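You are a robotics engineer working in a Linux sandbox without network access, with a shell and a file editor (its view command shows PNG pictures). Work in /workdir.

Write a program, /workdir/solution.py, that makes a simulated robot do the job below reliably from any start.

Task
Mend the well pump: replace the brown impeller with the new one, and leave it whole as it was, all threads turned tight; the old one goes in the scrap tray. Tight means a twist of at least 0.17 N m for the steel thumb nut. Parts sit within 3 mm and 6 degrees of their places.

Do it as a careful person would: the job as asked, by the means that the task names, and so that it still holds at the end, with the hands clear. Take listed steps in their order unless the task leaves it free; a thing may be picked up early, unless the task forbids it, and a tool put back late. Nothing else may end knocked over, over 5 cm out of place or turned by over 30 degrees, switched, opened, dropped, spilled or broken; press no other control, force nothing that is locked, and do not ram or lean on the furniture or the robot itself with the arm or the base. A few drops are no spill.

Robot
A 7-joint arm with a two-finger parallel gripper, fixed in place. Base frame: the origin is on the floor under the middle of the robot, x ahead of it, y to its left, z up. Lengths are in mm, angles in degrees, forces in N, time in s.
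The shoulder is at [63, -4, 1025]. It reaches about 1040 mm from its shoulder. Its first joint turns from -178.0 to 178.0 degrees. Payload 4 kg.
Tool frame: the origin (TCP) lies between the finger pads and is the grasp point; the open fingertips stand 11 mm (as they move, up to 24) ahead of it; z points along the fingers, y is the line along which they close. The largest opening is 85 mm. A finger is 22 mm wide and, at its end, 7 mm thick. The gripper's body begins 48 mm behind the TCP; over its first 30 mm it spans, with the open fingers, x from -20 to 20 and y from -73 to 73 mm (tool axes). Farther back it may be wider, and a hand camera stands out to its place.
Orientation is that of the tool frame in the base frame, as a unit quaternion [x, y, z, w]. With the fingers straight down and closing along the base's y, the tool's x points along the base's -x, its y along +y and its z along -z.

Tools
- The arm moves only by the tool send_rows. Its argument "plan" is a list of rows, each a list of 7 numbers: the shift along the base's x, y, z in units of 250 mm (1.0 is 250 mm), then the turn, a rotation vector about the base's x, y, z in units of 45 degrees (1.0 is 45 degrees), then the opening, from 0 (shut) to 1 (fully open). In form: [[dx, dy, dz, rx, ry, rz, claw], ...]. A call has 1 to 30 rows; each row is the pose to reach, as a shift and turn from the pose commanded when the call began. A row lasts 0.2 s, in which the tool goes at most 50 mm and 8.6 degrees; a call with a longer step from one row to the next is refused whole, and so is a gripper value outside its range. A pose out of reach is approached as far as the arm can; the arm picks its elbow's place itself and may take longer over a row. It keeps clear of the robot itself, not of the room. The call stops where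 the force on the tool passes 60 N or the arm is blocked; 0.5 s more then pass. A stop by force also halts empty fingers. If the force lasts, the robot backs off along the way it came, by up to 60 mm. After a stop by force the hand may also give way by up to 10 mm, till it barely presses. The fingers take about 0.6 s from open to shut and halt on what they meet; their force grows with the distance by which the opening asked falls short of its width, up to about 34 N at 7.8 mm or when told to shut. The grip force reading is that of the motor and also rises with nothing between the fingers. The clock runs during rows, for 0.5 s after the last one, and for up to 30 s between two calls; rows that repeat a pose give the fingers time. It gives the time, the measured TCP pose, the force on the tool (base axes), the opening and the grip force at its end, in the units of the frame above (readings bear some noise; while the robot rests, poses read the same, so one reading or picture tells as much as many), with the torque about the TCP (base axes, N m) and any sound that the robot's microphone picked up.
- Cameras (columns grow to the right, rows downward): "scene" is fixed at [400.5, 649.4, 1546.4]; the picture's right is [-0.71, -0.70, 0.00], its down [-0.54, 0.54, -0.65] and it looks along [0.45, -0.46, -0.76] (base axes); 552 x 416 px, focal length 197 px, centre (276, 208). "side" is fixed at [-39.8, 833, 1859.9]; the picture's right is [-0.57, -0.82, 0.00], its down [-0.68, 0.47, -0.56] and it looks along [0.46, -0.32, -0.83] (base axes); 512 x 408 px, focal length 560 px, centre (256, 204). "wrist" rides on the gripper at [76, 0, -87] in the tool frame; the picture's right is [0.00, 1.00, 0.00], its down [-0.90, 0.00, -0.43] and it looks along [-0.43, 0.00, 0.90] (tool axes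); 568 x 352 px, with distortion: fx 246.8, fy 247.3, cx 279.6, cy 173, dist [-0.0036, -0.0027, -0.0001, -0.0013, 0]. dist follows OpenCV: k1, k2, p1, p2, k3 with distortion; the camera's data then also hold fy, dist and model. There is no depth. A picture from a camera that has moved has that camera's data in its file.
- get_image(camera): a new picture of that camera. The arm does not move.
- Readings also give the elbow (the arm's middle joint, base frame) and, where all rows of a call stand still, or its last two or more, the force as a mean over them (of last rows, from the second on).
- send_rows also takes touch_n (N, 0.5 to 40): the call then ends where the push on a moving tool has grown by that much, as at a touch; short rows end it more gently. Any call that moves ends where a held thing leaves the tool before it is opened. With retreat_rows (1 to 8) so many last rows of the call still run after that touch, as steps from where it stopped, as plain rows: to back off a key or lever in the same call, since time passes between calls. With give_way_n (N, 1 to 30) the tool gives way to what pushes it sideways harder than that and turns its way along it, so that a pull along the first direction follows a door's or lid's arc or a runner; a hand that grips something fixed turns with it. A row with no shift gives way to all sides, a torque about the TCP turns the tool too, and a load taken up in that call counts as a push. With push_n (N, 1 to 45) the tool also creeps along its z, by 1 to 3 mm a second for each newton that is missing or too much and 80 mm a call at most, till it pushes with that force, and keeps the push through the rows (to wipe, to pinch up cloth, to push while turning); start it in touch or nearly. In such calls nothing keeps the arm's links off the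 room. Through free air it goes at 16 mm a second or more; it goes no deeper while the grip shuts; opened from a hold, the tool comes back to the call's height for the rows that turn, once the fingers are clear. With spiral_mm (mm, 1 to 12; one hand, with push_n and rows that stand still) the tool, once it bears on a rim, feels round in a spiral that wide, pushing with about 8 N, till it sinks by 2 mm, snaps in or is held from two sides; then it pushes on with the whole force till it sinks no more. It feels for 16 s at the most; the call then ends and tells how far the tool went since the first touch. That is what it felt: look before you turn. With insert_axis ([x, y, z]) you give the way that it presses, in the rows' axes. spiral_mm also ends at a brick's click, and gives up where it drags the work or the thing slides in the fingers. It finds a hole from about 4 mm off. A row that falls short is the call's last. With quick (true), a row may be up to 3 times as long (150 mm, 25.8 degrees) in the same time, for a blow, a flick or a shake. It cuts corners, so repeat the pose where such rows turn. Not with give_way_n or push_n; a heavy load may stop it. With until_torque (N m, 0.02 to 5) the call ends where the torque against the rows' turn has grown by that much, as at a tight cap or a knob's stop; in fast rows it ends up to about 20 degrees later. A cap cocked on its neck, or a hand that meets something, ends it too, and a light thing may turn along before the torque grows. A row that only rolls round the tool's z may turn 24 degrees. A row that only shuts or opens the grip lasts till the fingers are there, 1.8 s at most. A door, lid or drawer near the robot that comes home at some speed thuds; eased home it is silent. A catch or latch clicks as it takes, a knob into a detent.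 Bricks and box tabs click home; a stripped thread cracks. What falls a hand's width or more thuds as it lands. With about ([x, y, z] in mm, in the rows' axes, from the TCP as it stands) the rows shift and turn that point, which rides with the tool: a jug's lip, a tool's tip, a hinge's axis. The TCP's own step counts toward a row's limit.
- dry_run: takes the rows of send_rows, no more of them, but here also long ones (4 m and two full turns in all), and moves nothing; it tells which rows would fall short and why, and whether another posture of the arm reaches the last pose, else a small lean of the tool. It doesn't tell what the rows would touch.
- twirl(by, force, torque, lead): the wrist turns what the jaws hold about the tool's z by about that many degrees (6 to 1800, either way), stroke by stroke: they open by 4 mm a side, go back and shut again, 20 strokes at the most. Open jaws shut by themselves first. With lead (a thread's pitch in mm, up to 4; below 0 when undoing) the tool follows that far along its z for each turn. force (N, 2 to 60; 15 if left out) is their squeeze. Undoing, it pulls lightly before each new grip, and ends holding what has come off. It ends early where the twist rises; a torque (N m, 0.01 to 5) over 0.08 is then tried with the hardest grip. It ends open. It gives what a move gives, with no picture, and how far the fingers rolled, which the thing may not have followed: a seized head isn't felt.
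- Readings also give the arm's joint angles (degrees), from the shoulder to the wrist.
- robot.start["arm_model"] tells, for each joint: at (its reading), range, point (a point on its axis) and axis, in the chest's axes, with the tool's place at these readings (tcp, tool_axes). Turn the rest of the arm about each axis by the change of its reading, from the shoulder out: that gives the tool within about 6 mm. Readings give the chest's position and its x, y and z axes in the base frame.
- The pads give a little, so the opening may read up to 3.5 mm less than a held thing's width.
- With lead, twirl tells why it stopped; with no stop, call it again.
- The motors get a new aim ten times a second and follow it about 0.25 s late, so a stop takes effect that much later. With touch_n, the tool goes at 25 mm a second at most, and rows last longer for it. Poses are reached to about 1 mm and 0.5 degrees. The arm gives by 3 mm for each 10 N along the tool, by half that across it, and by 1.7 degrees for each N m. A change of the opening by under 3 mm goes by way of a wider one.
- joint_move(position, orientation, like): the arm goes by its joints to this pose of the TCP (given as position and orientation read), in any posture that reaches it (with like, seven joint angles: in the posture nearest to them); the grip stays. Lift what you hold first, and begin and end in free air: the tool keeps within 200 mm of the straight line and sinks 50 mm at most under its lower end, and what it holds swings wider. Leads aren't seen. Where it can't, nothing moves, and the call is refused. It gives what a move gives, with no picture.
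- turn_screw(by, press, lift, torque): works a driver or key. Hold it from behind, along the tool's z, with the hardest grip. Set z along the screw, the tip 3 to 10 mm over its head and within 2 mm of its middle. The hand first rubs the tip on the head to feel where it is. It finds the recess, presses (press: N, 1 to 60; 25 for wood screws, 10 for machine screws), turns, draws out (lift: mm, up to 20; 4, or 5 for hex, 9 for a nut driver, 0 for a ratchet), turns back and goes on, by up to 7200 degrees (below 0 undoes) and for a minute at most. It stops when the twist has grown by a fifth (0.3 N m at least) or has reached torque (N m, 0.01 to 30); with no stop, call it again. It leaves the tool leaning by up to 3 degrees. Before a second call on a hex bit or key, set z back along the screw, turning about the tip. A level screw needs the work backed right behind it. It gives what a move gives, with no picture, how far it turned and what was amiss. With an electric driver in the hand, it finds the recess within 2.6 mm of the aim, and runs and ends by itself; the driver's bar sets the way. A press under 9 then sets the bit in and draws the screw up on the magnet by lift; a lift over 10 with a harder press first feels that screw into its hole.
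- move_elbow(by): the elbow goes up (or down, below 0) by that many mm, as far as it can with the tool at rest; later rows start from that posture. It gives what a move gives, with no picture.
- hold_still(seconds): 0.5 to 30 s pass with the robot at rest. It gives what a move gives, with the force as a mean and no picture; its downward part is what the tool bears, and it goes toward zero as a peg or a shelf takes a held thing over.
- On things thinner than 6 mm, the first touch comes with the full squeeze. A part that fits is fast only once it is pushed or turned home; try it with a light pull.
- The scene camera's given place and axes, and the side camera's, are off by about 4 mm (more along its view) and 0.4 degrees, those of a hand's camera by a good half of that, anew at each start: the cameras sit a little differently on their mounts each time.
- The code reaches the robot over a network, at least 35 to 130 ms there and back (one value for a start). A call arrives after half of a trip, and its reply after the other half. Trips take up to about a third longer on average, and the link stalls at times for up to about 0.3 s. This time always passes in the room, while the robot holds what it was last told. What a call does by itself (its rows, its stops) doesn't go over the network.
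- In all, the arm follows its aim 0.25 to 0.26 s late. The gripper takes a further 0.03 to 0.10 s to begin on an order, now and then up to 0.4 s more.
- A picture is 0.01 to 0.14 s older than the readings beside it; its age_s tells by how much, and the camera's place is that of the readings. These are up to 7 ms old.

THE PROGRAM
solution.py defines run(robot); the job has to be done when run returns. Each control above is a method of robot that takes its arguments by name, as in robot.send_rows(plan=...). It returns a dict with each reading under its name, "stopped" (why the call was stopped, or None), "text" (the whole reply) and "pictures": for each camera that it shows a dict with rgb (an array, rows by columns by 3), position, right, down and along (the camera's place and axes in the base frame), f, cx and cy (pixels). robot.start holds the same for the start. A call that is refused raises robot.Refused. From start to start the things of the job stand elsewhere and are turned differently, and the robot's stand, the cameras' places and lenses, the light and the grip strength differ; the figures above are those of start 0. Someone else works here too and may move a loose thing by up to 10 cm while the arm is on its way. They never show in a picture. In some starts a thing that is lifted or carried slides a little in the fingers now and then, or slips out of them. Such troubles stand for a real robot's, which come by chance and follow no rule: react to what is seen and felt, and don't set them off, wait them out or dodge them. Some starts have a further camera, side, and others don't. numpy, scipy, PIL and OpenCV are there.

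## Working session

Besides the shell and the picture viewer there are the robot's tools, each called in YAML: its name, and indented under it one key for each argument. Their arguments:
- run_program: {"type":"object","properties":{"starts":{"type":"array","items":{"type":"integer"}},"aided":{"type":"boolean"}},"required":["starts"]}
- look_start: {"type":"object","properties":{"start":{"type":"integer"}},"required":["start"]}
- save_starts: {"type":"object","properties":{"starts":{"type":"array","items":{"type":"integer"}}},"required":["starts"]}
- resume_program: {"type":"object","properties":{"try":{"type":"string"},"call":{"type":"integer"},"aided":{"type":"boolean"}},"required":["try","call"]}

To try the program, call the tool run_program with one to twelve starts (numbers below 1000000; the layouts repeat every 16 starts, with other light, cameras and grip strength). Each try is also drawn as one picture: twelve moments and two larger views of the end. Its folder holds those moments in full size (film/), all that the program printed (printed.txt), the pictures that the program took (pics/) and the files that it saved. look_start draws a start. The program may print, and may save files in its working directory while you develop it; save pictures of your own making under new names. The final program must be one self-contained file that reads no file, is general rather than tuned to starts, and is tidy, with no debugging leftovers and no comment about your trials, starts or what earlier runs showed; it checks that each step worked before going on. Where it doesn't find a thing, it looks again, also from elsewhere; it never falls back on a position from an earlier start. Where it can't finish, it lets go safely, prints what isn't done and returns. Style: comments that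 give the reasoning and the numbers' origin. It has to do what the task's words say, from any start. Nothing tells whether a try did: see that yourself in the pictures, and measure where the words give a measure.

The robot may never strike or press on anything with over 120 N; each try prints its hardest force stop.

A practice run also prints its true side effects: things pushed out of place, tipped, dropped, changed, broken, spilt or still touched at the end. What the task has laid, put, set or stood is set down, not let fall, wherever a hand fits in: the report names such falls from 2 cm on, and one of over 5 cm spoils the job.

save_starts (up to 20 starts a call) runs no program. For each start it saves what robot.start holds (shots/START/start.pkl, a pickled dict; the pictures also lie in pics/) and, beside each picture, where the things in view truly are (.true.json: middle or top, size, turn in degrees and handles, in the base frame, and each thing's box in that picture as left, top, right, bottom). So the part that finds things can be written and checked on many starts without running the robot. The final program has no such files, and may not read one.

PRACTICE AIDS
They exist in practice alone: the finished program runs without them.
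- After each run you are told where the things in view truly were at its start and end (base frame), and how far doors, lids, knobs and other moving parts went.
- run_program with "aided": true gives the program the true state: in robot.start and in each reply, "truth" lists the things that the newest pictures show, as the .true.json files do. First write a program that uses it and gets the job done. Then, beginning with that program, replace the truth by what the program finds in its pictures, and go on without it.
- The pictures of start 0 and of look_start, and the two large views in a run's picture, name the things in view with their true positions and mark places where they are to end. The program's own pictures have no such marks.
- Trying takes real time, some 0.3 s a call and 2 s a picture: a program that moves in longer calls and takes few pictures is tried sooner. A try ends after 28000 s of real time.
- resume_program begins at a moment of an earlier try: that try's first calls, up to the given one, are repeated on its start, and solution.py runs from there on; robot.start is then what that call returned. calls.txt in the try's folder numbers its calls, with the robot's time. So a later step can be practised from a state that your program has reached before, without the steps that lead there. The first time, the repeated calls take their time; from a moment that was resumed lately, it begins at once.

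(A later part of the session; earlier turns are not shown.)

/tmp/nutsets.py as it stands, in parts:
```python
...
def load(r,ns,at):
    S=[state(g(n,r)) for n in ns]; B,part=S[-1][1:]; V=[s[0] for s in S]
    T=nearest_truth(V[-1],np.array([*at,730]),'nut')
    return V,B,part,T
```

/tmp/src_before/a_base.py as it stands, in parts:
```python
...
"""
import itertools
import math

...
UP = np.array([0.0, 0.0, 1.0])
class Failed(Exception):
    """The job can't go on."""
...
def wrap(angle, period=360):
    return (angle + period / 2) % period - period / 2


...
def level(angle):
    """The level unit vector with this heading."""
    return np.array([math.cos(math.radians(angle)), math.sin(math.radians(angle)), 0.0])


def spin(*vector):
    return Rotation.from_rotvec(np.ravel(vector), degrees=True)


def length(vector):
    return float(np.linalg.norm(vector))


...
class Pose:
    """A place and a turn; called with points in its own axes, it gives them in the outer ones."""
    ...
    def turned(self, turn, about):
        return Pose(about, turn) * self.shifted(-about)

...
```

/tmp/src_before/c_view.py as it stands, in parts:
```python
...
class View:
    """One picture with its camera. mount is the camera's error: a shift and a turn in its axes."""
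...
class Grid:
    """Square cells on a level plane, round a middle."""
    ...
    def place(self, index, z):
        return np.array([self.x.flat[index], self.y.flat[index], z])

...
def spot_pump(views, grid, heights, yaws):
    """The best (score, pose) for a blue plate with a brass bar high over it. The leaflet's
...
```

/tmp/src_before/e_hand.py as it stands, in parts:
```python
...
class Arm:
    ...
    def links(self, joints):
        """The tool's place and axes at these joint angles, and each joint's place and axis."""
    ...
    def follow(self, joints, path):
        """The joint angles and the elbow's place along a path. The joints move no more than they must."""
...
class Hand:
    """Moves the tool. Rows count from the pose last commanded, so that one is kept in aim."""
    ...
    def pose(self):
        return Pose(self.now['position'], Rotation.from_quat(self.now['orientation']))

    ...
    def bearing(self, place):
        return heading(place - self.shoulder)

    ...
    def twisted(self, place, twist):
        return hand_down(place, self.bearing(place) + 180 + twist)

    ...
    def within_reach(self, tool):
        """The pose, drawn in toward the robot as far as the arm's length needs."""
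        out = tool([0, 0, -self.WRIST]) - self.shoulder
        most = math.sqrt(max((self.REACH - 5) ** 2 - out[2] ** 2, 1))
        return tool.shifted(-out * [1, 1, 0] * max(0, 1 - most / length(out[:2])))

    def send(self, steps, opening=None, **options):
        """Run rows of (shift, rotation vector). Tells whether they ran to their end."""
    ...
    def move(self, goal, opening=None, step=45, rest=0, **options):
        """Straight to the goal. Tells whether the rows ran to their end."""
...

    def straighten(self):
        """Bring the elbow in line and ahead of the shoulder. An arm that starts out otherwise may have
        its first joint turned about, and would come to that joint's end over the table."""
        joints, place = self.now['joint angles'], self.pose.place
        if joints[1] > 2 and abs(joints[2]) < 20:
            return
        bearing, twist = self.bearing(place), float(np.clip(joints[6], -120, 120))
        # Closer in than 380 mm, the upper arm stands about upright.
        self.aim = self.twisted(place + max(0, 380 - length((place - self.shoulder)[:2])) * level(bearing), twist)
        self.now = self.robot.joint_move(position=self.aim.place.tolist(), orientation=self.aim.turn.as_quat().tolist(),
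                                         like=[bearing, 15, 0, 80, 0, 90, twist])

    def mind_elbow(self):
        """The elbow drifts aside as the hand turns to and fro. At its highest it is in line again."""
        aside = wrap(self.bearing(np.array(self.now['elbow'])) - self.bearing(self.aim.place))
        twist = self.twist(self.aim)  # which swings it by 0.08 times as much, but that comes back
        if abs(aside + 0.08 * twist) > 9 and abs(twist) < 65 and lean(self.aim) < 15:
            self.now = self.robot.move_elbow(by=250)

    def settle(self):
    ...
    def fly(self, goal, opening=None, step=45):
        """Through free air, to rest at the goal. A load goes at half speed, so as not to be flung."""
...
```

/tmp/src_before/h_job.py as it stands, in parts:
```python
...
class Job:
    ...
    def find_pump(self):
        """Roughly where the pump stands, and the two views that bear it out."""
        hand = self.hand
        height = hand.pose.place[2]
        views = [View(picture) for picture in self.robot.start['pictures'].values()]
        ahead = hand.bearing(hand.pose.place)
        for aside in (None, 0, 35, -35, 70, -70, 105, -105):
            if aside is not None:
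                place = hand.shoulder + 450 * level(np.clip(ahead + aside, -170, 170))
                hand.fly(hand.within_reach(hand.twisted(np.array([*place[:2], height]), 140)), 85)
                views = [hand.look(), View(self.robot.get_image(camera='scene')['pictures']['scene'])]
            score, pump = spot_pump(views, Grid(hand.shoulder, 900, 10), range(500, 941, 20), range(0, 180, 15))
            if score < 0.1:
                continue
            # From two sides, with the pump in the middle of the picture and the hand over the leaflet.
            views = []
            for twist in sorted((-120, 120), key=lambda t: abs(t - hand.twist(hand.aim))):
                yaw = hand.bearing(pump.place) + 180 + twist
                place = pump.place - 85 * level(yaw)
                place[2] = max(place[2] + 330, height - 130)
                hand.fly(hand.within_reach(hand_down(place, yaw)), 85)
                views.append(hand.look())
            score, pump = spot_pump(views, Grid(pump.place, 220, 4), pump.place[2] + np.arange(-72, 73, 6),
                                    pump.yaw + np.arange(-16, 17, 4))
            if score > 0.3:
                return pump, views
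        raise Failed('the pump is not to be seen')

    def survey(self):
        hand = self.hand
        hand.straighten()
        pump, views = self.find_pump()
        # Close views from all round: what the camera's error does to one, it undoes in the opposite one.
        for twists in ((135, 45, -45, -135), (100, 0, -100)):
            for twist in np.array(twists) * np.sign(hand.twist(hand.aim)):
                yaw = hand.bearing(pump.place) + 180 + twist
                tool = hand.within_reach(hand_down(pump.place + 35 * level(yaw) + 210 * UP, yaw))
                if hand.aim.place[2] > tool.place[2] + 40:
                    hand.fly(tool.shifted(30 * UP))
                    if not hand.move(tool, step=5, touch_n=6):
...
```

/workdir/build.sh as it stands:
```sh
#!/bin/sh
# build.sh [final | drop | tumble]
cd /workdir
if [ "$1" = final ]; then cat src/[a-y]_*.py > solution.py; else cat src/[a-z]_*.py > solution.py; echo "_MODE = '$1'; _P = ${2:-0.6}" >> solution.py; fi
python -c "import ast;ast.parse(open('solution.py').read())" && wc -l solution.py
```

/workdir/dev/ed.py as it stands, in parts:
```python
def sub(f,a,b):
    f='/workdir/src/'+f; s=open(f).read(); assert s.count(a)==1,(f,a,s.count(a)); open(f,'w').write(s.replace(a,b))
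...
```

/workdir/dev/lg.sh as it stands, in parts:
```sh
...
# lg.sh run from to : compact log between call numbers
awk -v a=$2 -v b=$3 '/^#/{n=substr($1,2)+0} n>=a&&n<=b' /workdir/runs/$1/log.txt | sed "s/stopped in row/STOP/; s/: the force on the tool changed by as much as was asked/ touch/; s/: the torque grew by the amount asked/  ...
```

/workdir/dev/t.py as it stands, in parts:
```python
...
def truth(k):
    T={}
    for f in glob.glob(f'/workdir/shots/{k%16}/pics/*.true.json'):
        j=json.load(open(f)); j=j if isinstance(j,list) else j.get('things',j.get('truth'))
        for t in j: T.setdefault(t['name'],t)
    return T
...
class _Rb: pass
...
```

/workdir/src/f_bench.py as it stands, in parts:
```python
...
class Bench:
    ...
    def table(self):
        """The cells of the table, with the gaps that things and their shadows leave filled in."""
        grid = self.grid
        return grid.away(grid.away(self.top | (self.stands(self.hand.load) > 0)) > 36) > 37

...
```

```bash
cd /workdir && cat > /tmp/a.py <<'E'
exec(open('/workdir/dev/t.py').read())
def H(k):
    rb=_Rb(); rb.start=pickle.load(open(f'/workdir/shots/{k}/start.pkl','rb')); return Hand(rb)
h=H(6062)
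p,R,pts,ax=h.arm.links(np.array([-47.9, -8.4, -27.5, 87.1, -8.4, 84.7, -123.7]))
print('stop',p,h.bearing(p),length((p-h.shoulder)[:2]),'axis',R[:,2],'camera',p+R@[82,0,-96],'wrist',pts[5],'elbow',pts[3])
p,R,pts,ax=h.arm.links(np.array(h.now['joint angles']))
print('start',p,'camera',p+R@[82,0,-96],'wrist',pts[5],'elbow',pts[3])
def ik(h,goal,like):
    j=np.array(like,float)
    for j,_ in h.arm.follow(j,[goal]*30): pass
    return j
for k in (3007,6012,6015,6062,6064):
    h=H(k); j0=np.array(h.now['joint angles']); place=h.pose.place; b0=h.bearing(place)
    T=truth(k); pb=h.bearing(np.array([t for n,t in T.items() if 'sleeve' in n][0]['centre']))
    for b in (b0,pb):
        tw=float(np.clip(j0[6],-120,120))
        goal=h.twisted(np.array([*(h.shoulder+380*level(b))[:2],place[2]]),tw); j1=ik(h,goal,[b,15,0,80,0,90,tw])
        P=[h.arm.links(j0+(j1-j0)*t) for t in np.linspace(0,1,9)]
        print(k,f'b0 {b0:.0f} pump {pb:.0f} to {b:.0f}:',' '.join(f'{h.bearing(p[0]):.0f}/{length((p[0]-h.shoulder)[:2]):.0f}/{p[0][2]:.0f}' for p in P))
E
python /tmp/a.py
```

```text
stop [ 391.76  -61.39 1199.28] -10.48351826895147 337.3883313539337 axis [ 0.28 -0.02 -0.96] camera [ 301.56 -108.58 1273.97] wrist [ 305.25  -55.74 1496.39] elbow [  12.31   43.64 1440.43]
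start [ 375.97   18.46 1145.62] camera [ 293.88   18.32 1241.54] wrist [ 375.53   17.95 1455.12] elbow [ 117.65  187.98 1396.77]
3007 b0 4 pump 20 to 4: 4/360/1117 2/346/1157 2/332/1186 3/325/1202 4/325/1204 6/334/1194 6/348/1174 5/364/1146 4/380/1117
3007 b0 4 pump 20 to 20: 4/360/1117 4/346/1157 6/332/1186 9/325/1202 13/325/1204 16/334/1194 18/348/1174 20/364/1146 20/380/1117
6012 b0 11 pump -6 to 11: 11/317/1153 10/310/1181 11/306/1200 12/307/1210 13/314/1211 14/327/1204 14/344/1190 13/362/1172 11/380/1153
6012 b0 11 pump -6 to -6: 11/317/1153 8/310/1181 7/306/1200 6/307/1210 5/314/1211 3/327/1204 1/344/1190 -2/362/1172 -6/380/1153
6015 b0 -4 pump 20 to -4: -4/317/1136 -5/302/1172 -5/291/1198 -3/287/1213 -1/293/1215 0/309/1207 0/331/1188 -1/355/1164 -4/380/1136
6015 b0 -4 pump 20 to 20: -4/317/1136 -2/302/1172 1/291/1198 6/287/1213 11/293/1215 15/309/1207 18/331/1188 20/355/1164 20/380/1136
6062 b0 3 pump 48 to 3: 3/317/1146 4/303/1178 4/294/1201 2/292/1214 0/298/1216 -1/314/1208 -1/334/1192 1/357/1170 3/380/1146
6062 b0 3 pump 48 to 48: 3/317/1146 10/303/1178 15/294/1201 19/292/1214 23/298/1216 27/314/1208 33/334/1192 40/357/1170 48/380/1146
6064 b0 3 pump 43 to 3: 3/361/1074 1/346/1121 0/332/1156 1/323/1175 3/322/1178 5/331/1167 5/346/1142 5/364/1110 3/380/1074
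6064 b0 3 pump 43 to 43: 3/361/1074 6/346/1121 10/332/1156 16/323/1175 23/322/1178 30/331/1167 36/346/1142 40/364/1110 43/380/1074
```

```bash
cd /workdir && cat > /tmp/a.py <<'E'
exec(open('/workdir/dev/t.py').read())
from multiprocessing import Pool
def one(k):
    rb=_Rb(); rb.start=pickle.load(open(f'/workdir/shots/{k}/start.pkl','rb')); h=Hand(rb)
    T=truth(k); c=np.array([t for n,t in T.items() if 'sleeve' in n][0]['centre'])
    out=[k]
    for cams in (('scene','wrist','side'),('scene','wrist')):
        views=[View(p) for n,p in rb.start['pictures'].items() if n in cams]
        s,p=spot_pump(views, Grid(h.shoulder, 900, 10), range(500, 941, 20), range(0, 180, 15))
        out+=[s,length((p.place-c)[:2]),p.place[2]-720,wrap(h.bearing(p.place)-h.bearing(c))]
    return out+[wrap(h.bearing(c)-h.bearing(h.pose.place))]
with Pool(2) as P: R=np.array(P.map(one,range(6000,6080)))
print(R.min(0)); print(R.max(0)); print(np.median(R,0))
print(R[(R[:,1]<.2)|(R[:,5]<.2)|(R[:,2]>60)|(R[:,6]>60)])
E
time python /tmp/a.py
```

```text
[6000.      0.23    1.9   -20.     -1.7     0.12    1.9  -200.     -9.39  -55.12]
[6079.      0.62   23.31   20.      2.      0.63  217.99   20.      1.55   44.99]
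[6039.5     0.46    7.14    0.     -0.31    0.43    8.14    0.      0.11   -6.33]
[[6043.      0.33   14.41  -20.     -0.55    0.2   175.04 -180.     -8.51   -9.  ]
 [6048.      0.23   19.31   20.      1.51    0.12   17.69  -80.     -1.51  -48.78]
 [6053.      0.25    4.92    0.     -0.4     0.16  132.09 -160.      1.55   -6.17]
 [6058.      0.28   18.1   -20.     -1.17    0.17  121.55 -100.     -2.62  -54.47]
 [6070.      0.28   13.73  -20.     -1.08    0.16  217.99 -200.     -9.39  -16.34]]
real	3m47.401s
user	7m27.621s
sys	0m0.937s
```

```bash
cd /workdir && cat > /tmp/e.py <<'E'
exec(open('/workdir/dev/ed.py').read())
s=open('/workdir/src/e_hand.py').read()
a=s[s.index('    def straighten(self):'):s.index('    def mind_elbow(self):')]
sub('e_hand.py',a,'''    def swing(self, bearing, **options):
        """Round to this bearing by the first joint alone, so that the camera, which stands out, isn't
        turned into a wall next to the hand. Even at full reach, 2.5 degrees are under a row's 50 mm."""
        turn = wrap(bearing - self.bearing(self.aim.place))
        calls = math.ceil(abs(turn) / 60)
        for _ in range(calls):
            angles = np.linspace(0, turn / calls, math.ceil(abs(turn) / calls / 2.5) + 1)[1:]
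            places = [self.aim.turned(spin(angle * UP), self.shoulder).place for angle in angles]
            if not self.send([(place - self.aim.place, angle * UP) for place, angle in zip(places, angles)], **options):
                return

    def straighten(self):
        """An upper arm that leans backward has its first joint turned about, and would come to that
        joint's end over the table. Changing that throws the hand about, so it must be in the open."""
        joints, place = self.now['joint angles'], self.pose.place
        if joints[1] > 2:
            return
        bearing, twist = self.bearing(place), float(np.clip(joints[6], -120, 120))
        for radius in (380, 430, 480):  # closer in, the upper arm stands about upright
            goal = self.twisted(np.array([*(self.shoulder + radius * level(bearing))[:2], place[2]]), twist)
            with contextlib.suppress(self.robot.Refused):
                self.now = self.robot.joint_move(position=goal.place.tolist(), orientation=goal.turn.as_quat().tolist(),
                                                 like=[bearing, 15, 0, 80, 0, 90, twist])
                self.aim = self.pose
                return

''')
sub('e_hand.py','''            self.now = self.robot.move_elbow(by=250)
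''','''            with contextlib.suppress(self.robot.Refused):
                self.now = self.robot.move_elbow(by=250)
''')
sub('a_base.py','import itertools\n','import contextlib\nimport itertools\n')
sub('h_job.py','''            if aside is not None:
                place = hand.shoulder + 450 * level(np.clip(ahead + aside, -170, 170))
                hand.fly(hand.within_reach(hand.twisted(np.array([*place[:2], height]), 140)), 85)
''','''            if aside is not None:  # look again from elsewhere, feeling for walls on the way
                place = hand.shoulder + 450 * level(hand.bearing(hand.aim.place))
                hand.move(Pose([*place[:2], height], hand.aim.turn), step=5, touch_n=6)
                hand.swing(ahead + aside, touch_n=6)
''')
sub('h_job.py','''(None, 0, 35, -35, 70, -70, 105, -105)''','''(None, 0, 35, -35, 70, -70)''')
sub('h_job.py','''                continue
            # From two sides,''','''                continue
            hand.swing(hand.bearing(pump.place))
            hand.straighten()
            # From two sides,''')
sub('h_job.py','''        hand.straighten()
        pump, views = self.find_pump()''','''        pump, views = self.find_pump()''')
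E
python /tmp/e.py; cat >> src/z_dev.py <<'E'

_survey, _spot, _spots = Job.survey, spot_pump, []
def _survey2(self):
    _survey(self)
    if _MODE in ('survey', 'blind'):
        print('joints', self.hand.now['joint angles'], 'pump', self.bench.pump.place, 'new', self.new.pose.place); self.left = ['-']; raise Failed('end of test')
Job.survey = _survey2
def spot_pump(*a):
    _spots.append(1); r = _spot(*a)
    return (0.0, r[1]) if _MODE == 'blind' and len(_spots) <= _P else r
E
sed -i "s/f\"y{facing(t):.1f} l{180 - t.tilt:.1f}\", 'F'/f\"y{facing(t):.1f} l{180 - t.tilt:.1f}\", *(['J', r['joint angles']] if 'survey' in st else []), 'F'/" src/z_dev.py
awk 'length>120' src/[a-h]_*.py; ./build.sh survey
```

```text
2106 solution.py
```

run_program:
  starts: [5003,6062,6064,6015,6012,3007,6058,6066,6013,6031,6061,6044]
  aided: true

```text
start 5003: the program ran to its end; ended at 48 s after 24 calls; force stops 0; side effects: none; picture: runs/038_start5003/film.png
truly, at the start (base frame, mm): impeller middle [214.0, 637.0, 729.0], turned -17.0 degrees; steel sleeve middle [477.0, 534.0, 803.0], turned -45.0 degrees; brass pump head middle [477.0, 534.0, 859.0], turned -45.0 degrees; steel thumb nut middle [441.0, 571.0, 860.0], turned -45.0 degrees; steel thumb nut middle [514.0, 497.0, 860.0], turned -45.0 degrees; scrap tray top [341.0, 693.0, 724.0], turned -33.0 degrees
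truly, at the end (base frame, mm): impeller middle [214.0, 637.0, 729.0], turned -17.0 degrees; steel sleeve middle [477.0, 534.0, 803.0], turned -45.0 degrees; brass pump head middle [477.0, 534.0, 859.0], turned -45.0 degrees; steel thumb nut middle [441.0, 571.0, 860.0], turned -45.0 degrees; steel thumb nut middle [514.0, 497.0, 860.0], turned -45.0 degrees; scrap tray top [341.0, 693.0, 724.0], turned -33.0 degrees; pump leaflet middle [599.0, 774.0, 853.0], turned -26.0 degrees; scrap tray middle [341.0, 693.0, 734.0], turned -33.0 degrees
joints [42.0, 60.0, -23.3, 31.7, 20.1, 90.2, 130.8] pump [477.73 533.89 720.  ] new [214.68 636.46 720.  ]
Stopped: end of test.
Not done: -.

start 6062: the program ran to its end; ended at 57 s after 28 calls; force stops 0; side effects: none; picture: runs/038_start6062/film.png
truly, at the start (base frame, mm): impeller middle [378.0, 398.0, 729.0], turned 162.0 degrees; steel sleeve middle [442.0, 428.0, 803.0], turned -45.0 degrees; brass pump head middle [442.0, 428.0, 859.0], turned -45.0 degrees; steel thumb nut middle [405.0, 464.0, 860.0], turned -45.0 degrees; steel thumb nut middle [479.0, 391.0, 860.0], turned -45.0 degrees; scrap tray top [261.0, 593.0, 724.0], turned -15.0 degrees
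truly, at the end (base frame, mm): impeller middle [378.0, 398.0, 729.0], turned 162.0 degrees; steel sleeve middle [442.0, 428.0, 803.0], turned -45.0 degrees; brass pump head middle [442.0, 428.0, 859.0], turned -45.0 degrees; steel thumb nut middle [405.0, 464.0, 860.0], turned -45.0 degrees; steel thumb nut middle [479.0, 391.0, 860.0], turned -45.0 degrees; scrap tray top [261.0, 593.0, 724.0], turned -15.0 degrees; pump leaflet middle [690.0, 567.0, 853.0], turned -56.0 degrees; scrap tray middle [261.0, 593.0, 734.0], turned -15.0 degrees
joints [58.4, 36.2, 29.3, 59.5, -16.9, 88.1, -108.9] pump [442.   427.64 719.9 ] new [378.03 397.91 719.9 ]
Stopped: end of test.
Not done: -.

start 6064: the program ran to its end; ended at 54 s after 25 calls; force stops 0; side effects: none; picture: runs/038_start6064/film.png
truly, at the start (base frame, mm): impeller middle [438.0, 350.0, 729.0], turned -15.0 degrees; steel sleeve middle [548.0, 463.0, 803.0], turned -45.0 degrees; brass pump head middle [548.0, 463.0, 859.0], turned -45.0 degrees; steel thumb nut middle [511.0, 500.0, 860.0], turned -45.0 degrees; steel thumb nut middle [585.0, 426.0, 860.0], turned -45.0 degrees; scrap tray top [426.0, 569.0, 724.0], turned -19.0 degrees
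truly, at the end (base frame, mm): impeller middle [438.0, 350.0, 729.0], turned -15.0 degrees; steel sleeve middle [548.0, 463.0, 803.0], turned -45.0 degrees; brass pump head middle [548.0, 463.0, 859.0], turned -45.0 degrees; steel thumb nut middle [511.0, 500.0, 860.0], turned -45.0 degrees; steel thumb nut middle [585.0, 426.0, 860.0], turned -45.0 degrees; scrap tray top [426.0, 569.0, 724.0], turned -19.0 degrees; scrap tray middle [426.0, 569.0, 734.0], turned -19.0 degrees; pump leaflet middle [809.0, 608.0, 853.0], turned -60.0 degrees
joints [43.4, 59.7, -18.0, 31.2, 15.1, 90.4, 132.6] pump [547.97 462.95 720.1 ] new [437.61 349.54 720.1 ]
Stopped: end of test.
Not done: -.

start 6015: the program ran to its end; ended at 50 s after 26 calls; force stops 0; side effects: none; picture: runs/038_start6015/film.png
truly, at the start (base frame, mm): impeller middle [667.0, 315.0, 729.0], turned -18.0 degrees; steel sleeve middle [548.0, 180.0, 803.0], turned -45.0 degrees; brass pump head middle [548.0, 180.0, 859.0], turned -45.0 degrees; steel thumb nut middle [511.0, 217.0, 860.0], turned -45.0 degrees; steel thumb nut middle [585.0, 143.0, 860.0], turned -45.0 degrees; scrap tray top [403.0, 179.0, 724.0], turned -145.0 degrees
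truly, at the end (base frame, mm): impeller middle [667.0, 315.0, 729.0], turned -18.0 degrees; steel sleeve middle [548.0, 180.0, 803.0], turned -45.0 degrees; brass pump head middle [548.0, 180.0, 859.0], turned -45.0 degrees; steel thumb nut middle [511.0, 217.0, 860.0], turned -45.0 degrees; steel thumb nut middle [585.0, 143.0, 860.0], turned -45.0 degrees; scrap tray top [403.0, 179.0, 724.0], turned -145.0 degrees; scrap tray middle [403.0, 179.0, 734.0], turned -145.0 degrees; pump leaflet middle [737.0, 480.0, 853.0], turned -41.0 degrees
joints [4.5, 36.0, -35.3, 84.7, 21.6, 65.8, 120.0] pump [548.08 179.93 720.1 ] new [666.46 314.   720.1 ]
Stopped: end of test.
Not done: -.

start 6012: the program ran to its end; ended at 50 s after 26 calls; force stops 0; side effects: none; picture: runs/038_start6012/film.png
truly, at the start (base frame, mm): impeller middle [689.0, -9.0, 729.0], turned 98.0 degrees; steel sleeve middle [615.0, -60.0, 803.0], turned -90.0 degrees; brass pump head middle [615.0, -60.0, 859.0], turned -90.0 degrees; steel thumb nut middle [615.0, -8.0, 860.0], turned -90.0 degrees; steel thumb nut middle [615.0, -112.0, 860.0], turned -90.0 degrees; scrap tray top [529.0, 160.0, 724.0], turned -38.0 degrees
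truly, at the end (base frame, mm): impeller middle [689.0, -9.0, 729.0], turned 98.0 degrees; steel sleeve middle [615.0, -60.0, 803.0], turned -90.0 degrees; brass pump head middle [615.0, -60.0, 859.0], turned -90.0 degrees; steel thumb nut middle [615.0, -8.0, 860.0], turned -90.0 degrees; steel thumb nut middle [615.0, -112.0, 860.0], turned -90.0 degrees; scrap tray top [529.0, 160.0, 724.0], turned -38.0 degrees; scrap tray middle [529.0, 160.0, 734.0], turned -38.0 degrees; pump leaflet middle [864.0, -108.0, 853.0], turned -96.0 degrees
joints [-11.8, 40.0, -20.4, 72.3, 13.8, 69.9, 127.6] pump [614.93 -60.02 720.  ] new [689.07  -9.22 720.  ]
Stopped: end of test.
Not done: -.

start 3007: the program ran to its end; ended at 51 s after 26 calls; force stops 0; side effects: none; picture: runs/038_start3007/film.png
truly, at the start (base frame, mm): impeller middle [667.0, 315.0, 729.0], turned -18.0 degrees; steel sleeve middle [548.0, 180.0, 803.0], turned -45.0 degrees; brass pump head middle [548.0, 180.0, 859.0], turned -45.0 degrees; steel thumb nut middle [511.0, 217.0, 860.0], turned -45.0 degrees; steel thumb nut middle [585.0, 143.0, 860.0], turned -45.0 degrees; scrap tray top [403.0, 179.0, 724.0], turned -145.0 degrees; scrap tray middle [403.0, 179.0, 734.0], turned -145.0 degrees
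truly, at the end (base frame, mm): impeller middle [667.0, 315.0, 729.0], turned -18.0 degrees; steel sleeve middle [548.0, 180.0, 803.0], turned -45.0 degrees; brass pump head middle [548.0, 180.0, 859.0], turned -45.0 degrees; steel thumb nut middle [511.0, 217.0, 860.0], turned -45.0 degrees; steel thumb nut middle [585.0, 143.0, 860.0], turned -45.0 degrees; scrap tray top [403.0, 179.0, 724.0], turned -145.0 degrees; scrap tray middle [403.0, 179.0, 734.0], turned -145.0 degrees; pump leaflet middle [737.0, 480.0, 853.0], turned -41.0 degrees
joints [4.3, 36.5, -36.1, 84.0, 22.5, 66.9, 119.0] pump [548.23 180.29 719.9 ] new [666.53 314.46 719.9 ]
Stopped: end of test.
Not done: -.

start 6058: the program ran to its end; ended at 53 s after 28 calls; force stops 0; side effects: none; picture: runs/038_start6058/film.png
truly, at the start (base frame, mm): impeller middle [342.0, 435.0, 729.0], turned 63.0 degrees; steel sleeve middle [442.0, 498.0, 803.0], turned -45.0 degrees; brass pump head middle [442.0, 498.0, 859.0], turned -45.0 degrees; steel thumb nut middle [405.0, 535.0, 860.0], turned -45.0 degrees; steel thumb nut middle [479.0, 462.0, 860.0], turned -45.0 degrees; scrap tray top [214.0, 678.0, 724.0], turned -59.0 degrees
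truly, at the end (base frame, mm): impeller middle [342.0, 435.0, 729.0], turned 63.0 degrees; steel sleeve middle [442.0, 498.0, 803.0], turned -45.0 degrees; brass pump head middle [442.0, 498.0, 859.0], turned -45.0 degrees; steel thumb nut middle [405.0, 535.0, 860.0], turned -45.0 degrees; steel thumb nut middle [479.0, 462.0, 860.0], turned -45.0 degrees; scrap tray top [214.0, 678.0, 724.0], turned -59.0 degrees; pump leaflet middle [552.0, 769.0, 853.0], turned -54.0 degrees; scrap tray middle [214.0, 678.0, 734.0], turned -59.0 degrees
joints [51.7, 53.5, -3.2, 22.8, 2.5, 103.7, -0.7] pump [441.9  498.18 720.1 ] new [341.21 434.74 720.1 ]
Stopped: end of test.
Not done: -.

start 6066: the program ran to its end; ended at 45 s after 24 calls; force stops 0; side effects: none; picture: runs/038_start6066/film.png
truly, at the start (base frame, mm): impeller middle [306.0, 384.0, 729.0], turned -161.0 degrees; steel sleeve middle [407.0, 392.0, 803.0], turned -45.0 degrees; brass pump head middle [407.0, 392.0, 859.0], turned -45.0 degrees; steel thumb nut middle [370.0, 429.0, 860.0], turned -45.0 degrees; steel thumb nut middle [443.0, 356.0, 860.0], turned -45.0 degrees; scrap tray top [256.0, 563.0, 724.0], turned 114.0 degrees
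truly, at the end (base frame, mm): impeller middle [306.0, 384.0, 729.0], turned -161.0 degrees; steel sleeve middle [407.0, 392.0, 803.0], turned -45.0 degrees; brass pump head middle [407.0, 392.0, 859.0], turned -45.0 degrees; steel thumb nut middle [370.0, 429.0, 860.0], turned -45.0 degrees; steel thumb nut middle [443.0, 356.0, 860.0], turned -45.0 degrees; scrap tray top [256.0, 563.0, 724.0], turned 114.0 degrees; pump leaflet middle [601.0, 607.0, 853.0], turned -49.0 degrees; scrap tray middle [256.0, 563.0, 734.0], turned 114.0 degrees
joints [23.9, 38.7, -33.7, 79.4, 21.8, 68.5, 120.9] pump [406.61 392.34 720.1 ] new [306.3  383.17 720.1 ]
Stopped: end of test.
Not done: -.

start 6013: the program ran to its end; ended at 48 s after 25 calls; force stops 0; side effects: none; picture: runs/038_start6013/film.png
truly, at the start (base frame, mm): impeller middle [448.0, 540.0, 729.0], turned 75.0 degrees; steel sleeve middle [510.0, 465.0, 803.0], turned 0.0 degrees; brass pump head middle [510.0, 465.0, 859.0], turned 0.0 degrees; steel thumb nut middle [458.0, 465.0, 860.0], turned 0.0 degrees; steel thumb nut middle [562.0, 465.0, 860.0], turned 0.0 degrees; scrap tray top [281.0, 427.0, 724.0], turned 33.0 degrees
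truly, at the end (base frame, mm): impeller middle [448.0, 540.0, 729.0], turned 75.0 degrees; steel sleeve middle [510.0, 465.0, 803.0], turned 0.0 degrees; brass pump head middle [510.0, 465.0, 859.0], turned 0.0 degrees; steel thumb nut middle [458.0, 465.0, 860.0], turned 0.0 degrees; steel thumb nut middle [562.0, 465.0, 860.0], turned 0.0 degrees; scrap tray top [281.0, 427.0, 724.0], turned 33.0 degrees; scrap tray middle [281.0, 427.0, 734.0], turned 33.0 degrees; pump leaflet middle [418.0, 764.0, 853.0], turned 14.0 degrees
joints [41.9, 47.6, -17.8, 56.4, 13.4, 77.4, 129.6] pump [509.72 464.83 720.  ] new [448.17 539.66 720.  ]
Stopped: end of test.
Not done: -.

start 6031: the program ran to its end; ended at 47 s after 26 calls; force stops 0; side effects: none; picture: runs/038_start6031/film.png
truly, at the start (base frame, mm): impeller middle [667.0, 315.0, 729.0], turned -18.0 degrees; steel sleeve middle [548.0, 180.0, 803.0], turned -45.0 degrees; brass pump head middle [548.0, 180.0, 859.0], turned -45.0 degrees; steel thumb nut middle [511.0, 217.0, 860.0], turned -45.0 degrees; steel thumb nut middle [585.0, 143.0, 860.0], turned -45.0 degrees; scrap tray top [403.0, 179.0, 724.0], turned -145.0 degrees; scrap tray middle [403.0, 179.0, 734.0], turned -145.0 degrees
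truly, at the end (base frame, mm): impeller middle [667.0, 315.0, 729.0], turned -18.0 degrees; steel sleeve middle [548.0, 180.0, 803.0], turned -45.0 degrees; brass pump head middle [548.0, 180.0, 859.0], turned -45.0 degrees; steel thumb nut middle [511.0, 217.0, 860.0], turned -45.0 degrees; steel thumb nut middle [585.0, 143.0, 860.0], turned -45.0 degrees; scrap tray top [403.0, 179.0, 724.0], turned -145.0 degrees; scrap tray middle [403.0, 179.0, 734.0], turned -145.0 degrees; pump leaflet middle [737.0, 480.0, 853.0], turned -41.0 degrees
joints [2.4, 37.2, -39.1, 84.2, 24.2, 67.2, 117.8] pump [547.81 180.11 720.2 ] new [665.85 314.08 720.2 ]
Stopped: end of test.
Not done: -.

start 6061: the program ran to its end; ended at 48 s after 25 calls; force stops 0; side effects: none; picture: runs/038_start6061/film.png
truly, at the start (base frame, mm): impeller middle [448.0, 540.0, 729.0], turned 75.0 degrees; steel sleeve middle [510.0, 465.0, 803.0], turned 0.0 degrees; brass pump head middle [510.0, 465.0, 859.0], turned 0.0 degrees; steel thumb nut middle [458.0, 465.0, 860.0], turned 0.0 degrees; steel thumb nut middle [562.0, 465.0, 860.0], turned 0.0 degrees; scrap tray top [281.0, 427.0, 724.0], turned 33.0 degrees
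truly, at the end (base frame, mm): impeller middle [448.0, 540.0, 729.0], turned 75.0 degrees; steel sleeve middle [510.0, 465.0, 803.0], turned 0.0 degrees; brass pump head middle [510.0, 465.0, 859.0], turned 0.0 degrees; steel thumb nut middle [458.0, 465.0, 860.0], turned 0.0 degrees; steel thumb nut middle [562.0, 465.0, 860.0], turned 0.0 degrees; scrap tray top [281.0, 427.0, 724.0], turned 33.0 degrees; scrap tray middle [281.0, 427.0, 734.0], turned 33.0 degrees; pump leaflet middle [418.0, 764.0, 853.0], turned 14.0 degrees
joints [34.0, 52.1, -39.7, 55.3, 30.5, 81.4, 120.8] pump [509.92 465.25 720.3 ] new [448.55 539.73 720.3 ]
Stopped: end of test.
Not done: -.

start 6044: the program ran to its end; ended at 42 s after 24 calls; force stops 0; side effects: none; picture: runs/038_start6044/film.png
truly, at the start (base frame, mm): impeller middle [689.0, -9.0, 729.0], turned 98.0 degrees; steel sleeve middle [615.0, -60.0, 803.0], turned -90.0 degrees; brass pump head middle [615.0, -60.0, 859.0], turned -90.0 degrees; steel thumb nut middle [615.0, -8.0, 860.0], turned -90.0 degrees; steel thumb nut middle [615.0, -112.0, 860.0], turned -90.0 degrees; scrap tray top [529.0, 160.0, 724.0], turned -38.0 degrees
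truly, at the end (base frame, mm): impeller middle [689.0, -9.0, 729.0], turned 98.0 degrees; steel sleeve middle [615.0, -60.0, 803.0], turned -90.0 degrees; brass pump head middle [615.0, -60.0, 859.0], turned -90.0 degrees; steel thumb nut middle [615.0, -8.0, 860.0], turned -90.0 degrees; steel thumb nut middle [615.0, -112.0, 860.0], turned -90.0 degrees; scrap tray top [529.0, 160.0, 724.0], turned -38.0 degrees; scrap tray middle [529.0, 160.0, 734.0], turned -38.0 degrees; pump leaflet middle [864.0, -108.0, 853.0], turned -96.0 degrees
joints [14.4, 40.0, 28.8, 73.3, -18.9, 71.3, -123.7] pump [614.87 -59.88 720.1 ] new [688.81  -8.85 720.1 ]
Stopped: end of test.
Not done: -.
```

```bash
cd /workdir && for k in 6062 6064 6015 6031 6061 5003; do echo == $k; grep -E '^#[0-9]+ survey' runs/038_start$k/log.txt | head -7 | sed -E "s/ F \[.*op [0-9.]+//; s/\{'position.*\}/JM/; s/, /,/g; s/survey>//" | cut -c1-150; done; grep -h -E 'reach|blocked|HARD' runs/038_*/log.txt | cut -c1-150 | sort | uniq -c | head; ./build.sh blind 3
```

```text
== 6062
#1 find_pump>swing t8 [273.5,233.7,1145.8] y44.6 l0.3 J [-72.4,-36.5,-63.5,86.4,-33.9,108.4,-133.2]  
#2 find_pump>straighten t16 [315.6,280.4,1145.7] y-252.3 l0.1 J [45.1,8.9,-2.8,78.4,0.4,92.5,-120.2] JM 
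#3 find_pump>fly>move t17 [477.5,348.5,1030.1] y-252.4 l0.2 J [40.6,33.5,1.7,63.1,-1.0,83.6,-111.4]  
#5 find_pump>fly>move t22 [401.5,417.3,1029.8] y-86.7 l0.2 J [33.4,36.7,-34.6,63.8,19.8,84.8,29.2]  
#6 find_pump>fly>move t25 [368.1,448.5,1029.9] y-12.1 l0.2 J [32.2,41.8,-51.5,62.2,31.4,88.8,91.9]  
#8 fly>move t28 [476.8,426.9,952.4] y3.0 l0.1 J [25.4,52.6,-52.5,57.6,39.1,85.2,115.4]  
#9 move t30 [477.5,427.3,921.7] y2.9 l0.0 J [24.9,54.1,-51.6,60.9,40.0,81.2,114.1] {'touch_n': 6} 
== 6064
#1 find_pump>swing t7 [322.6,247.0,1075.0] y40.0 l0.1 J [160.9,-33.9,81.1,95.2,33.4,90.6,138.7]  
#2 find_pump>straighten t13 [336.9,260.7,1075.0] y-16.8 l0.2 J [40.3,9.8,-3.5,90.4,0.7,79.9,119.3] JM 
#3 find_pump>fly>move t16 [468.7,485.0,1050.7] y-16.8 l0.2 J [48.9,51.5,-4.5,25.2,3.7,103.4,112.3]  
#5 find_pump>fly>move t20 [538.2,410.7,1050.1] y-182.2 l0.2 J [44.6,49.8,16.7,28.9,-12.9,102.0,-38.6]  
#6 find_pump>fly>move t23 [569.5,377.2,1050.2] y-256.8 l0.2 J [42.2,51.4,25.9,26.6,-20.4,104.1,-107.3]  
#8 fly>move t27 [544.2,490.7,953.6] y88.4 l0.3 J [48.4,64.9,26.0,14.5,-23.7,102.0,-133.5]  
#9 move t29 [543.8,491.1,923.8] y88.4 l0.3 J [50.6,63.9,29.3,23.3,-25.9,95.5,-130.9] {'touch_n': 6} 
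== 6015
#1 find_pump>swing t6 [357.1,109.4,1136.2] y24.1 l0.3 J [129.2,-30.5,68.9,91.1,28.7,99.8,146.0]  
#2 find_pump>straighten t12 [417.1,131.4,1136.5] y-39.8 l0.3 J [17.9,9.2,-2.7,79.7,0.5,91.2,119.6] JM 
#3 find_pump>fly>move t13 [484.2,234.5,1048.9] y-39.9 l0.2 J [25.3,24.6,-5.5,74.5,2.3,80.9,109.5]  
#5 find_pump>fly>move t18 [519.9,139.0,1050.3] y-205.4 l0.3 J [35.2,25.2,29.7,75.9,-12.1,82.3,-31.6]  
#6 find_pump>fly>move t20 [535.7,96.0,1049.7] y80.0 l0.2 J [39.4,28.8,47.7,75.6,-21.0,84.6,-93.4]  
#8 fly>move t24 [561.2,214.1,957.6] y65.3 l0.5 J [47.6,41.7,48.1,73.1,-30.3,78.4,-115.5]  
#9 move t25 [560.0,212.7,929.6] y65.3 l0.4 J [47.6,42.9,47.2,76.5,-31.2,74.2,-114.3] {'touch_n': 6} 
== 6031
#1 find_pump>swing t6 [435.7,137.5,1065.2] y18.2 l0.2 J [-28.1,30.1,-77.5,87.1,29.3,86.1,148.6]  
#2 find_pump>fly>move t8 [484.9,234.9,1049.9] y-39.6 l0.1 J [-0.1,33.4,-53.0,72.9,26.1,86.0,90.5]  
#4 find_pump>fly>move t12 [519.5,139.3,1050.0] y-205.4 l0.3 J [8.1,24.5,-13.4,75.2,5.4,80.8,-46.6]  
#5 find_pump>fly>move t15 [535.3,96.4,1050.2] y80.2 l0.2 J [12.5,24.3,2.0,74.6,-1.0,81.0,-110.4]  
#7 fly>move t18 [560.4,212.4,954.1] y65.3 l0.2 J [25.5,35.8,4.7,73.2,-2.8,71.2,-135.4]  
#8 move t20 [560.6,211.9,923.5] y65.3 l0.1 J [25.5,37.4,4.8,76.2,-3.1,66.6,-135.1] {'touch_n': 6} 
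#9 fly>move t21 [560.6,211.8,924.2] y65.3 l0.2 J [25.5,37.4,4.8,76.2,-3.1,66.6,-135.1]  
== 6061
#1 find_pump>swing t7 [315.8,262.6,1146.1] y29.9 l0.1 J [-5.5,18.4,-72.3,78.9,17.7,95.1,145.5]  
#2 find_pump>fly>move t9 [427.7,480.5,1050.1] y-14.4 l0.2 J [39.4,49.0,-44.5,39.3,32.5,99.4,99.5]  
#4 find_pump>fly>move t14 [500.9,410.3,1050.9] y-179.9 l0.2 J [37.6,44.2,-15.3,41.0,10.5,95.6,-47.6]  
#5 find_pump>fly>move t16 [532.2,378.4,1050.0] y-254.2 l0.2 J [37.7,44.1,-2.6,40.1,1.7,95.8,-113.5]  
#7 fly>move t20 [509.4,499.9,947.4] y-269.1 l0.1 J [48.3,58.2,1.2,29.8,-0.9,92.0,-136.8]  
#8 move t21 [509.5,499.5,917.5] y-269.1 l0.1 J [48.3,58.4,1.2,35.0,-0.9,86.7,-136.7] {'touch_n': 6} 
#9 fly>move t22 [509.6,499.9,918.1] y-269.1 l0.2 J [48.3,58.3,1.2,35.0,-0.9,86.7,-136.7]  
== 5003
#1 find_pump>swing t8 [299.2,303.9,1143.4] y-54.5 l0.3 J [44.4,10.2,-8.8,77.4,1.3,92.4,72.4]  
#2 find_pump>fly>move t11 [395.3,541.7,1049.5] y-8.4 l0.1 J [55.6,53.0,-13.6,23.0,11.2,104.6,110.6]  
#4 find_pump>fly>move t15 [474.9,478.6,1050.3] y-173.9 l0.2 J [50.6,50.9,7.2,26.3,-5.7,103.0,-41.2]  
#5 find_pump>fly>move t18 [510.6,450.7,1049.8] y-248.2 l0.1 J [48.3,51.9,16.4,24.6,-13.1,104.2,-109.6]  
#7 fly>move t22 [467.5,557.3,954.8] y-263.2 l0.1 J [55.3,65.8,17.3,11.8,-16.2,103.1,-134.9]  
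#8 move t24 [466.6,557.0,924.0] y-263.2 l0.3 J [56.8,63.6,17.3,22.8,-15.5,94.7,-133.3] {'touch_n': 6} 
#9 fly>move t25 [466.7,557.0,924.1] y-263.2 l0.1 J [56.8,63.6,17.3,22.8,-15.5,94.7,-133.3]  
      7     | out of reach, approached as far as the arm can: row 1
2106 solution.py
```

run_program:
  starts: [6062,5003,6044]
  aided: true

```text
start 6062: the program ran to its end; ended at 101 s after 41 calls; force stops 0; side effects: none; picture: runs/039_start6062/film.png
truly, at the start (base frame, mm): impeller middle [378.0, 398.0, 729.0], turned 162.0 degrees; steel sleeve middle [442.0, 428.0, 803.0], turned -45.0 degrees; brass pump head middle [442.0, 428.0, 859.0], turned -45.0 degrees; steel thumb nut middle [405.0, 464.0, 860.0], turned -45.0 degrees; steel thumb nut middle [479.0, 391.0, 860.0], turned -45.0 degrees; scrap tray top [261.0, 593.0, 724.0], turned -15.0 degrees
truly, at the end (base frame, mm): impeller middle [378.0, 398.0, 729.0], turned 162.0 degrees; steel sleeve middle [442.0, 428.0, 803.0], turned -45.0 degrees; brass pump head middle [442.0, 428.0, 859.0], turned -45.0 degrees; steel thumb nut middle [405.0, 464.0, 860.0], turned -45.0 degrees; steel thumb nut middle [479.0, 391.0, 860.0], turned -45.0 degrees; scrap tray top [261.0, 593.0, 724.0], turned -15.0 degrees; pump leaflet middle [690.0, 567.0, 853.0], turned -56.0 degrees; scrap tray middle [261.0, 593.0, 734.0], turned -15.0 degrees
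joints [57.1, 35.9, 25.9, 59.1, -14.7, 88.0, -110.4] pump [442.02 427.65 720.1 ] new [377.73 398.06 720.1 ]
Stopped: end of test.
Not done: -.

start 5003: the program ran to its end; ended at 93 s after 37 calls; force stops 0; side effects: none; picture: runs/039_start5003/film.png
truly, at the start (base frame, mm): impeller middle [214.0, 637.0, 729.0], turned -17.0 degrees; steel sleeve middle [477.0, 534.0, 803.0], turned -45.0 degrees; brass pump head middle [477.0, 534.0, 859.0], turned -45.0 degrees; steel thumb nut middle [441.0, 571.0, 860.0], turned -45.0 degrees; steel thumb nut middle [514.0, 497.0, 860.0], turned -45.0 degrees; scrap tray top [341.0, 693.0, 724.0], turned -33.0 degrees
truly, at the end (base frame, mm): impeller middle [214.0, 637.0, 729.0], turned -17.0 degrees; steel sleeve middle [477.0, 534.0, 803.0], turned -45.0 degrees; brass pump head middle [477.0, 534.0, 859.0], turned -45.0 degrees; steel thumb nut middle [441.0, 571.0, 860.0], turned -45.0 degrees; steel thumb nut middle [514.0, 497.0, 860.0], turned -45.0 degrees; scrap tray top [341.0, 693.0, 724.0], turned -33.0 degrees; pump leaflet middle [599.0, 774.0, 853.0], turned -26.0 degrees; scrap tray middle [341.0, 693.0, 734.0], turned -33.0 degrees
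joints [40.1, 61.7, -33.4, 30.3, 29.0, 92.3, 128.4] pump [477.89 533.88 720.1 ] new [215.19 636.19 720.1 ]
Stopped: end of test.
Not done: -.

start 6044: the program ran to its end; ended at 90 s after 36 calls; force stops 0; side effects: none; picture: runs/039_start6044/film.png
truly, at the start (base frame, mm): impeller middle [689.0, -9.0, 729.0], turned 98.0 degrees; steel sleeve middle [615.0, -60.0, 803.0], turned -90.0 degrees; brass pump head middle [615.0, -60.0, 859.0], turned -90.0 degrees; steel thumb nut middle [615.0, -8.0, 860.0], turned -90.0 degrees; steel thumb nut middle [615.0, -112.0, 860.0], turned -90.0 degrees; scrap tray top [529.0, 160.0, 724.0], turned -38.0 degrees
truly, at the end (base frame, mm): impeller middle [689.0, -9.0, 729.0], turned 98.0 degrees; steel sleeve middle [615.0, -60.0, 803.0], turned -90.0 degrees; brass pump head middle [615.0, -60.0, 859.0], turned -90.0 degrees; steel thumb nut middle [615.0, -8.0, 860.0], turned -90.0 degrees; steel thumb nut middle [615.0, -112.0, 860.0], turned -90.0 degrees; scrap tray top [529.0, 160.0, 724.0], turned -38.0 degrees; scrap tray middle [529.0, 160.0, 734.0], turned -38.0 degrees; pump leaflet middle [864.0, -108.0, 853.0], turned -96.0 degrees
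joints [14.1, 39.8, 28.1, 73.4, -18.7, 71.1, -123.7] pump [614.65 -60.   720.  ] new [688.94  -9.16 720.  ]
Stopped: end of test.
Not done: -.
```

```bash
cd /workdir && for k in 6062 5003 6044; do echo == $k; grep -E '^#[0-9]+ survey|^    \|' runs/039_start$k/log.txt | head -12 | sed -E "s/ Tz .*op [0-9.]+//; s/\{'position.*\}/JM/; s/, /,/g; s/survey>//; s/stopped in row/STOP/; s/: the force on the tool changed by as much as was asked/ touch/" | cut -c1-170; done; grep -B1 'out of reach' runs/038_start{6062,5003,6058}/log.txt | cut -c1-210 | head -12
```

```text
== 6062
#1 find_pump>move t8 [475.3,22.5,1146.1] y0.0 l0.0 J [-133.7,-33.9,-89.7,70.3,-35.5,106.3,-147.3] F [-0.5,0.3,-0.7] {'touch_n': 6} 
#2 find_pump>move t10 [508.8,26.7,1145.4] y0.1 l0.0 J [-139.9,-37.1,-93.0,63.7,-39.6,109.0,-148.9] F [-1.1,0.0,0.3] {'touch_n': 6} 
#5 find_pump>move t13 [508.5,26.6,1145.7] y0.0 l0.1 J [-139.8,-37.1,-92.9,63.7,-39.6,108.9,-148.9] F [-0.7,0.1,-0.4] {'touch_n': 6} 
#6 find_pump>swing t25 [413.4,278.4,1145.4] y34.9 l0.2 J [-105.2,-36.2,-94.8,63.7,-38.5,108.2,-149.7] F [-0.1,0.6,-0.2] {'touch_n': 6} 
#9 find_pump>move t28 [413.5,278.3,1145.5] y34.9 l0.2 J [-105.3,-36.2,-94.9,63.7,-38.5,108.2,-149.7] F [0.9,-0.2,-0.1] {'touch_n': 6} 
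#10 find_pump>swing t40 [508.9,24.2,1146.8] y-0.1 l0.2 J [-140.4,-37.0,-93.3,63.3,-39.5,109.3,-148.9] F [0.4,0.7,0.2] {'touch_n': 6} 
#11 find_pump>swing t44 [505.8,-56.9,1146.1] y-10.6 l0.5 J [-150.2,-37.3,-92.4,63.7,-39.6,109.0,-148.7] F [-0.3,-0.3,0.6] {'touch_n': 6} STOP 5 touch
#14 find_pump>swing t51 [364.8,330.0,1145.5] y43.7 l0.3 J [-95.9,-36.5,-94.4,63.6,-38.4,108.4,-149.9] F [0.1,-0.2,1.4]  
#15 find_pump>straighten t60 [317.7,278.9,1145.8] y-252.9 l0.2 J [45.6,9.0,-1.7,78.3,0.1,92.7,-120.1] F [-0.4,0.3,-0.3] JM 
#16 find_pump>fly>move t62 [475.3,336.1,1016.9] y-252.9 l0.1 J [39.6,32.2,1.1,67.8,-0.4,80.0,-111.4] F [-0.5,0.2,1.2]  
#18 find_pump>fly>move t66 [400.5,407.4,1014.8] y-87.1 l0.3 J [31.3,36.4,-36.0,67.8,20.3,82.0,28.4] F [0.5,-0.3,-0.1]  
#19 find_pump>fly>move t69 [367.9,440.6,1015.9] y-12.5 l0.1 J [30.2,42.0,-53.3,65.7,32.4,86.6,90.3] F [-0.1,-0.3,-0.6]  
== 5003
#1 find_pump>move t6 [-65.5,431.6,1142.4] y0.0 l0.0 J [87.5,21.6,-30.6,64.9,10.9,96.2,64.9] F [0.5,-0.6,0.3] {'touch_n': 6} 
#4 find_pump>move t10 [-65.4,431.4,1142.5] y0.0 l0.0 J [87.4,21.6,-30.7,65.0,10.9,96.1,64.9] F [0.2,0.3,-0.2] {'touch_n': 6} 
#5 find_pump>swing t22 [-290.5,282.5,1143.4] y34.8 l0.2 J [104.1,41.3,-90.1,64.1,44.6,109.2,38.5] F [0.4,0.1,0.7] {'touch_n': 6} 
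#8 find_pump>move t25 [-290.7,282.3,1143.4] y34.8 l0.2 J [104.2,41.3,-90.1,64.1,44.6,109.2,38.5] F [0.3,1.3,-0.8] {'touch_n': 6} 
#9 find_pump>swing t36 [-66.1,432.0,1142.7] y0.0 l0.3 J [69.2,37.1,-81.3,64.1,37.9,105.3,43.4] F [-0.5,0.2,0.5] {'touch_n': 6} 
#10 find_pump>swing t48 [205.5,426.0,1142.5] y-34.7 l0.2 J [34.4,36.2,-79.4,64.0,36.7,104.7,44.8] F [-0.9,-0.3,-1.0] {'touch_n': 6} 
#13 find_pump>swing t52 [339.5,352.0,1142.7] y-54.6 l0.2 J [15.0,35.6,-78.0,64.0,35.8,104.4,45.2] F [-0.8,-0.6,0.8]  
#14 find_pump>fly>move t54 [393.8,541.6,1048.2] y-8.3 l0.2 J [48.3,60.0,-72.3,23.2,61.8,110.9,99.7] F [-1.0,0.0,-1.0]  
#16 find_pump>fly>move t59 [475.6,478.5,1050.6] y-174.2 l0.1 J [39.3,56.9,-57.6,24.8,47.9,107.8,-55.3] F [-0.2,-0.7,0.3]  
#17 find_pump>fly>move t62 [511.5,450.6,1049.9] y-248.1 l0.2 J [36.9,56.7,-50.1,22.5,42.3,107.6,-123.1] F [0.4,0.4,0.8]  
#19 fly>move t65 [467.2,555.9,954.4] y-263.1 l0.2 J [50.0,68.2,-48.2,11.9,45.4,103.8,-142.2] F [0.2,-0.1,0.7]  
#20 move t67 [467.2,555.9,923.4] y-263.2 l0.1 J [46.7,67.6,-48.4,21.9,44.2,97.3,-146.2] F [0.0,-0.8,-0.2] {'touch_n': 6} 
== 6044
#1 find_pump>move t6 [477.4,-169.1,1131.1] y0.0 l0.1 J [-2.7,19.8,30.5,68.7,-9.9,94.1,-149.0] F [0.5,-0.6,-0.1] {'touch_n': 6} 
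#4 find_pump>move t9 [477.4,-169.1,1131.1] y0.0 l0.0 J [-2.7,19.8,30.5,68.7,-9.9,94.0,-149.0] F [0.3,0.4,0.2] {'touch_n': 6} 
#5 find_pump>swing t20 [498.1,101.0,1131.3] y34.9 l0.4 J [24.3,19.0,17.3,68.3,-5.2,93.6,-153.2] F [0.1,0.0,0.1] {'touch_n': 6} 
#8 find_pump>move t24 [498.1,100.8,1131.3] y34.9 l0.3 J [24.2,19.0,17.3,68.3,-5.3,93.6,-153.2] F [-0.3,-0.4,-0.4] {'touch_n': 6} 
#9 find_pump>swing t35 [476.6,-168.3,1131.3] y-0.2 l0.3 J [-2.0,19.7,31.6,69.0,-10.4,94.0,-148.8] F [0.2,-0.4,0.3] {'touch_n': 6} 
#10 find_pump>swing t47 [305.0,-377.7,1132.0] y-35.1 l0.3 J [-29.6,21.8,44.8,68.6,-15.4,95.6,-144.3] F [-0.1,-0.4,0.5] {'touch_n': 6} 
#13 find_pump>swing t54 [506.9,-56.1,1131.5] y14.7 l0.2 J [8.6,19.3,24.5,68.5,-7.8,93.7,-151.1] F [1.3,-0.4,1.0]  
#14 find_pump>fly>move t55 [558.5,-137.1,1049.4] y52.6 l0.2 J [-5.7,29.2,17.8,67.8,-8.8,84.1,-105.1] F [0.5,-0.2,0.5]  
#16 find_pump>fly>move t60 [571.6,-36.6,1049.5] y-141.5 l0.1 J [-14.3,29.8,-18.1,67.5,8.9,84.0,36.1] F [0.3,0.1,0.2]  
#17 find_pump>fly>move t62 [577.1,8.2,1049.8] y-67.3 l0.3 J [-18.2,33.2,-36.2,66.4,19.0,85.8,98.1] F [-1.3,-0.3,-0.5]  
#19 fly>move t65 [635.4,-90.7,959.5] y-51.3 l0.1 J [-25.1,45.9,-36.4,61.2,25.6,80.2,122.0] F [-0.9,0.5,0.3]  
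#20 move t67 [635.3,-88.7,929.7] y-51.3 l0.1 J [-25.2,47.1,-35.8,64.7,26.3,75.8,120.9] F [-0.1,0.3,0.9] {'touch_n': 6} 
runs/038_start6062/log.txt-#14 survey>mind_elbow t35 [444.2, 391.3, 922.0] y-86.9 l0.3 J [37.9, 39.0, -13.9, 75.0, 9.6, 67.1, 40.6] F [0.3, -0.1, -0.4] Tz 0.02 op 85.4 {'by': 250} 
runs/038_start6062/log.txt:    | out of reach, approached as far as the arm can: row 1
```

```bash
cd /workdir && ./build.sh final && cp solution.py dev/final_v3.py
```

```text
1952 solution.py
```

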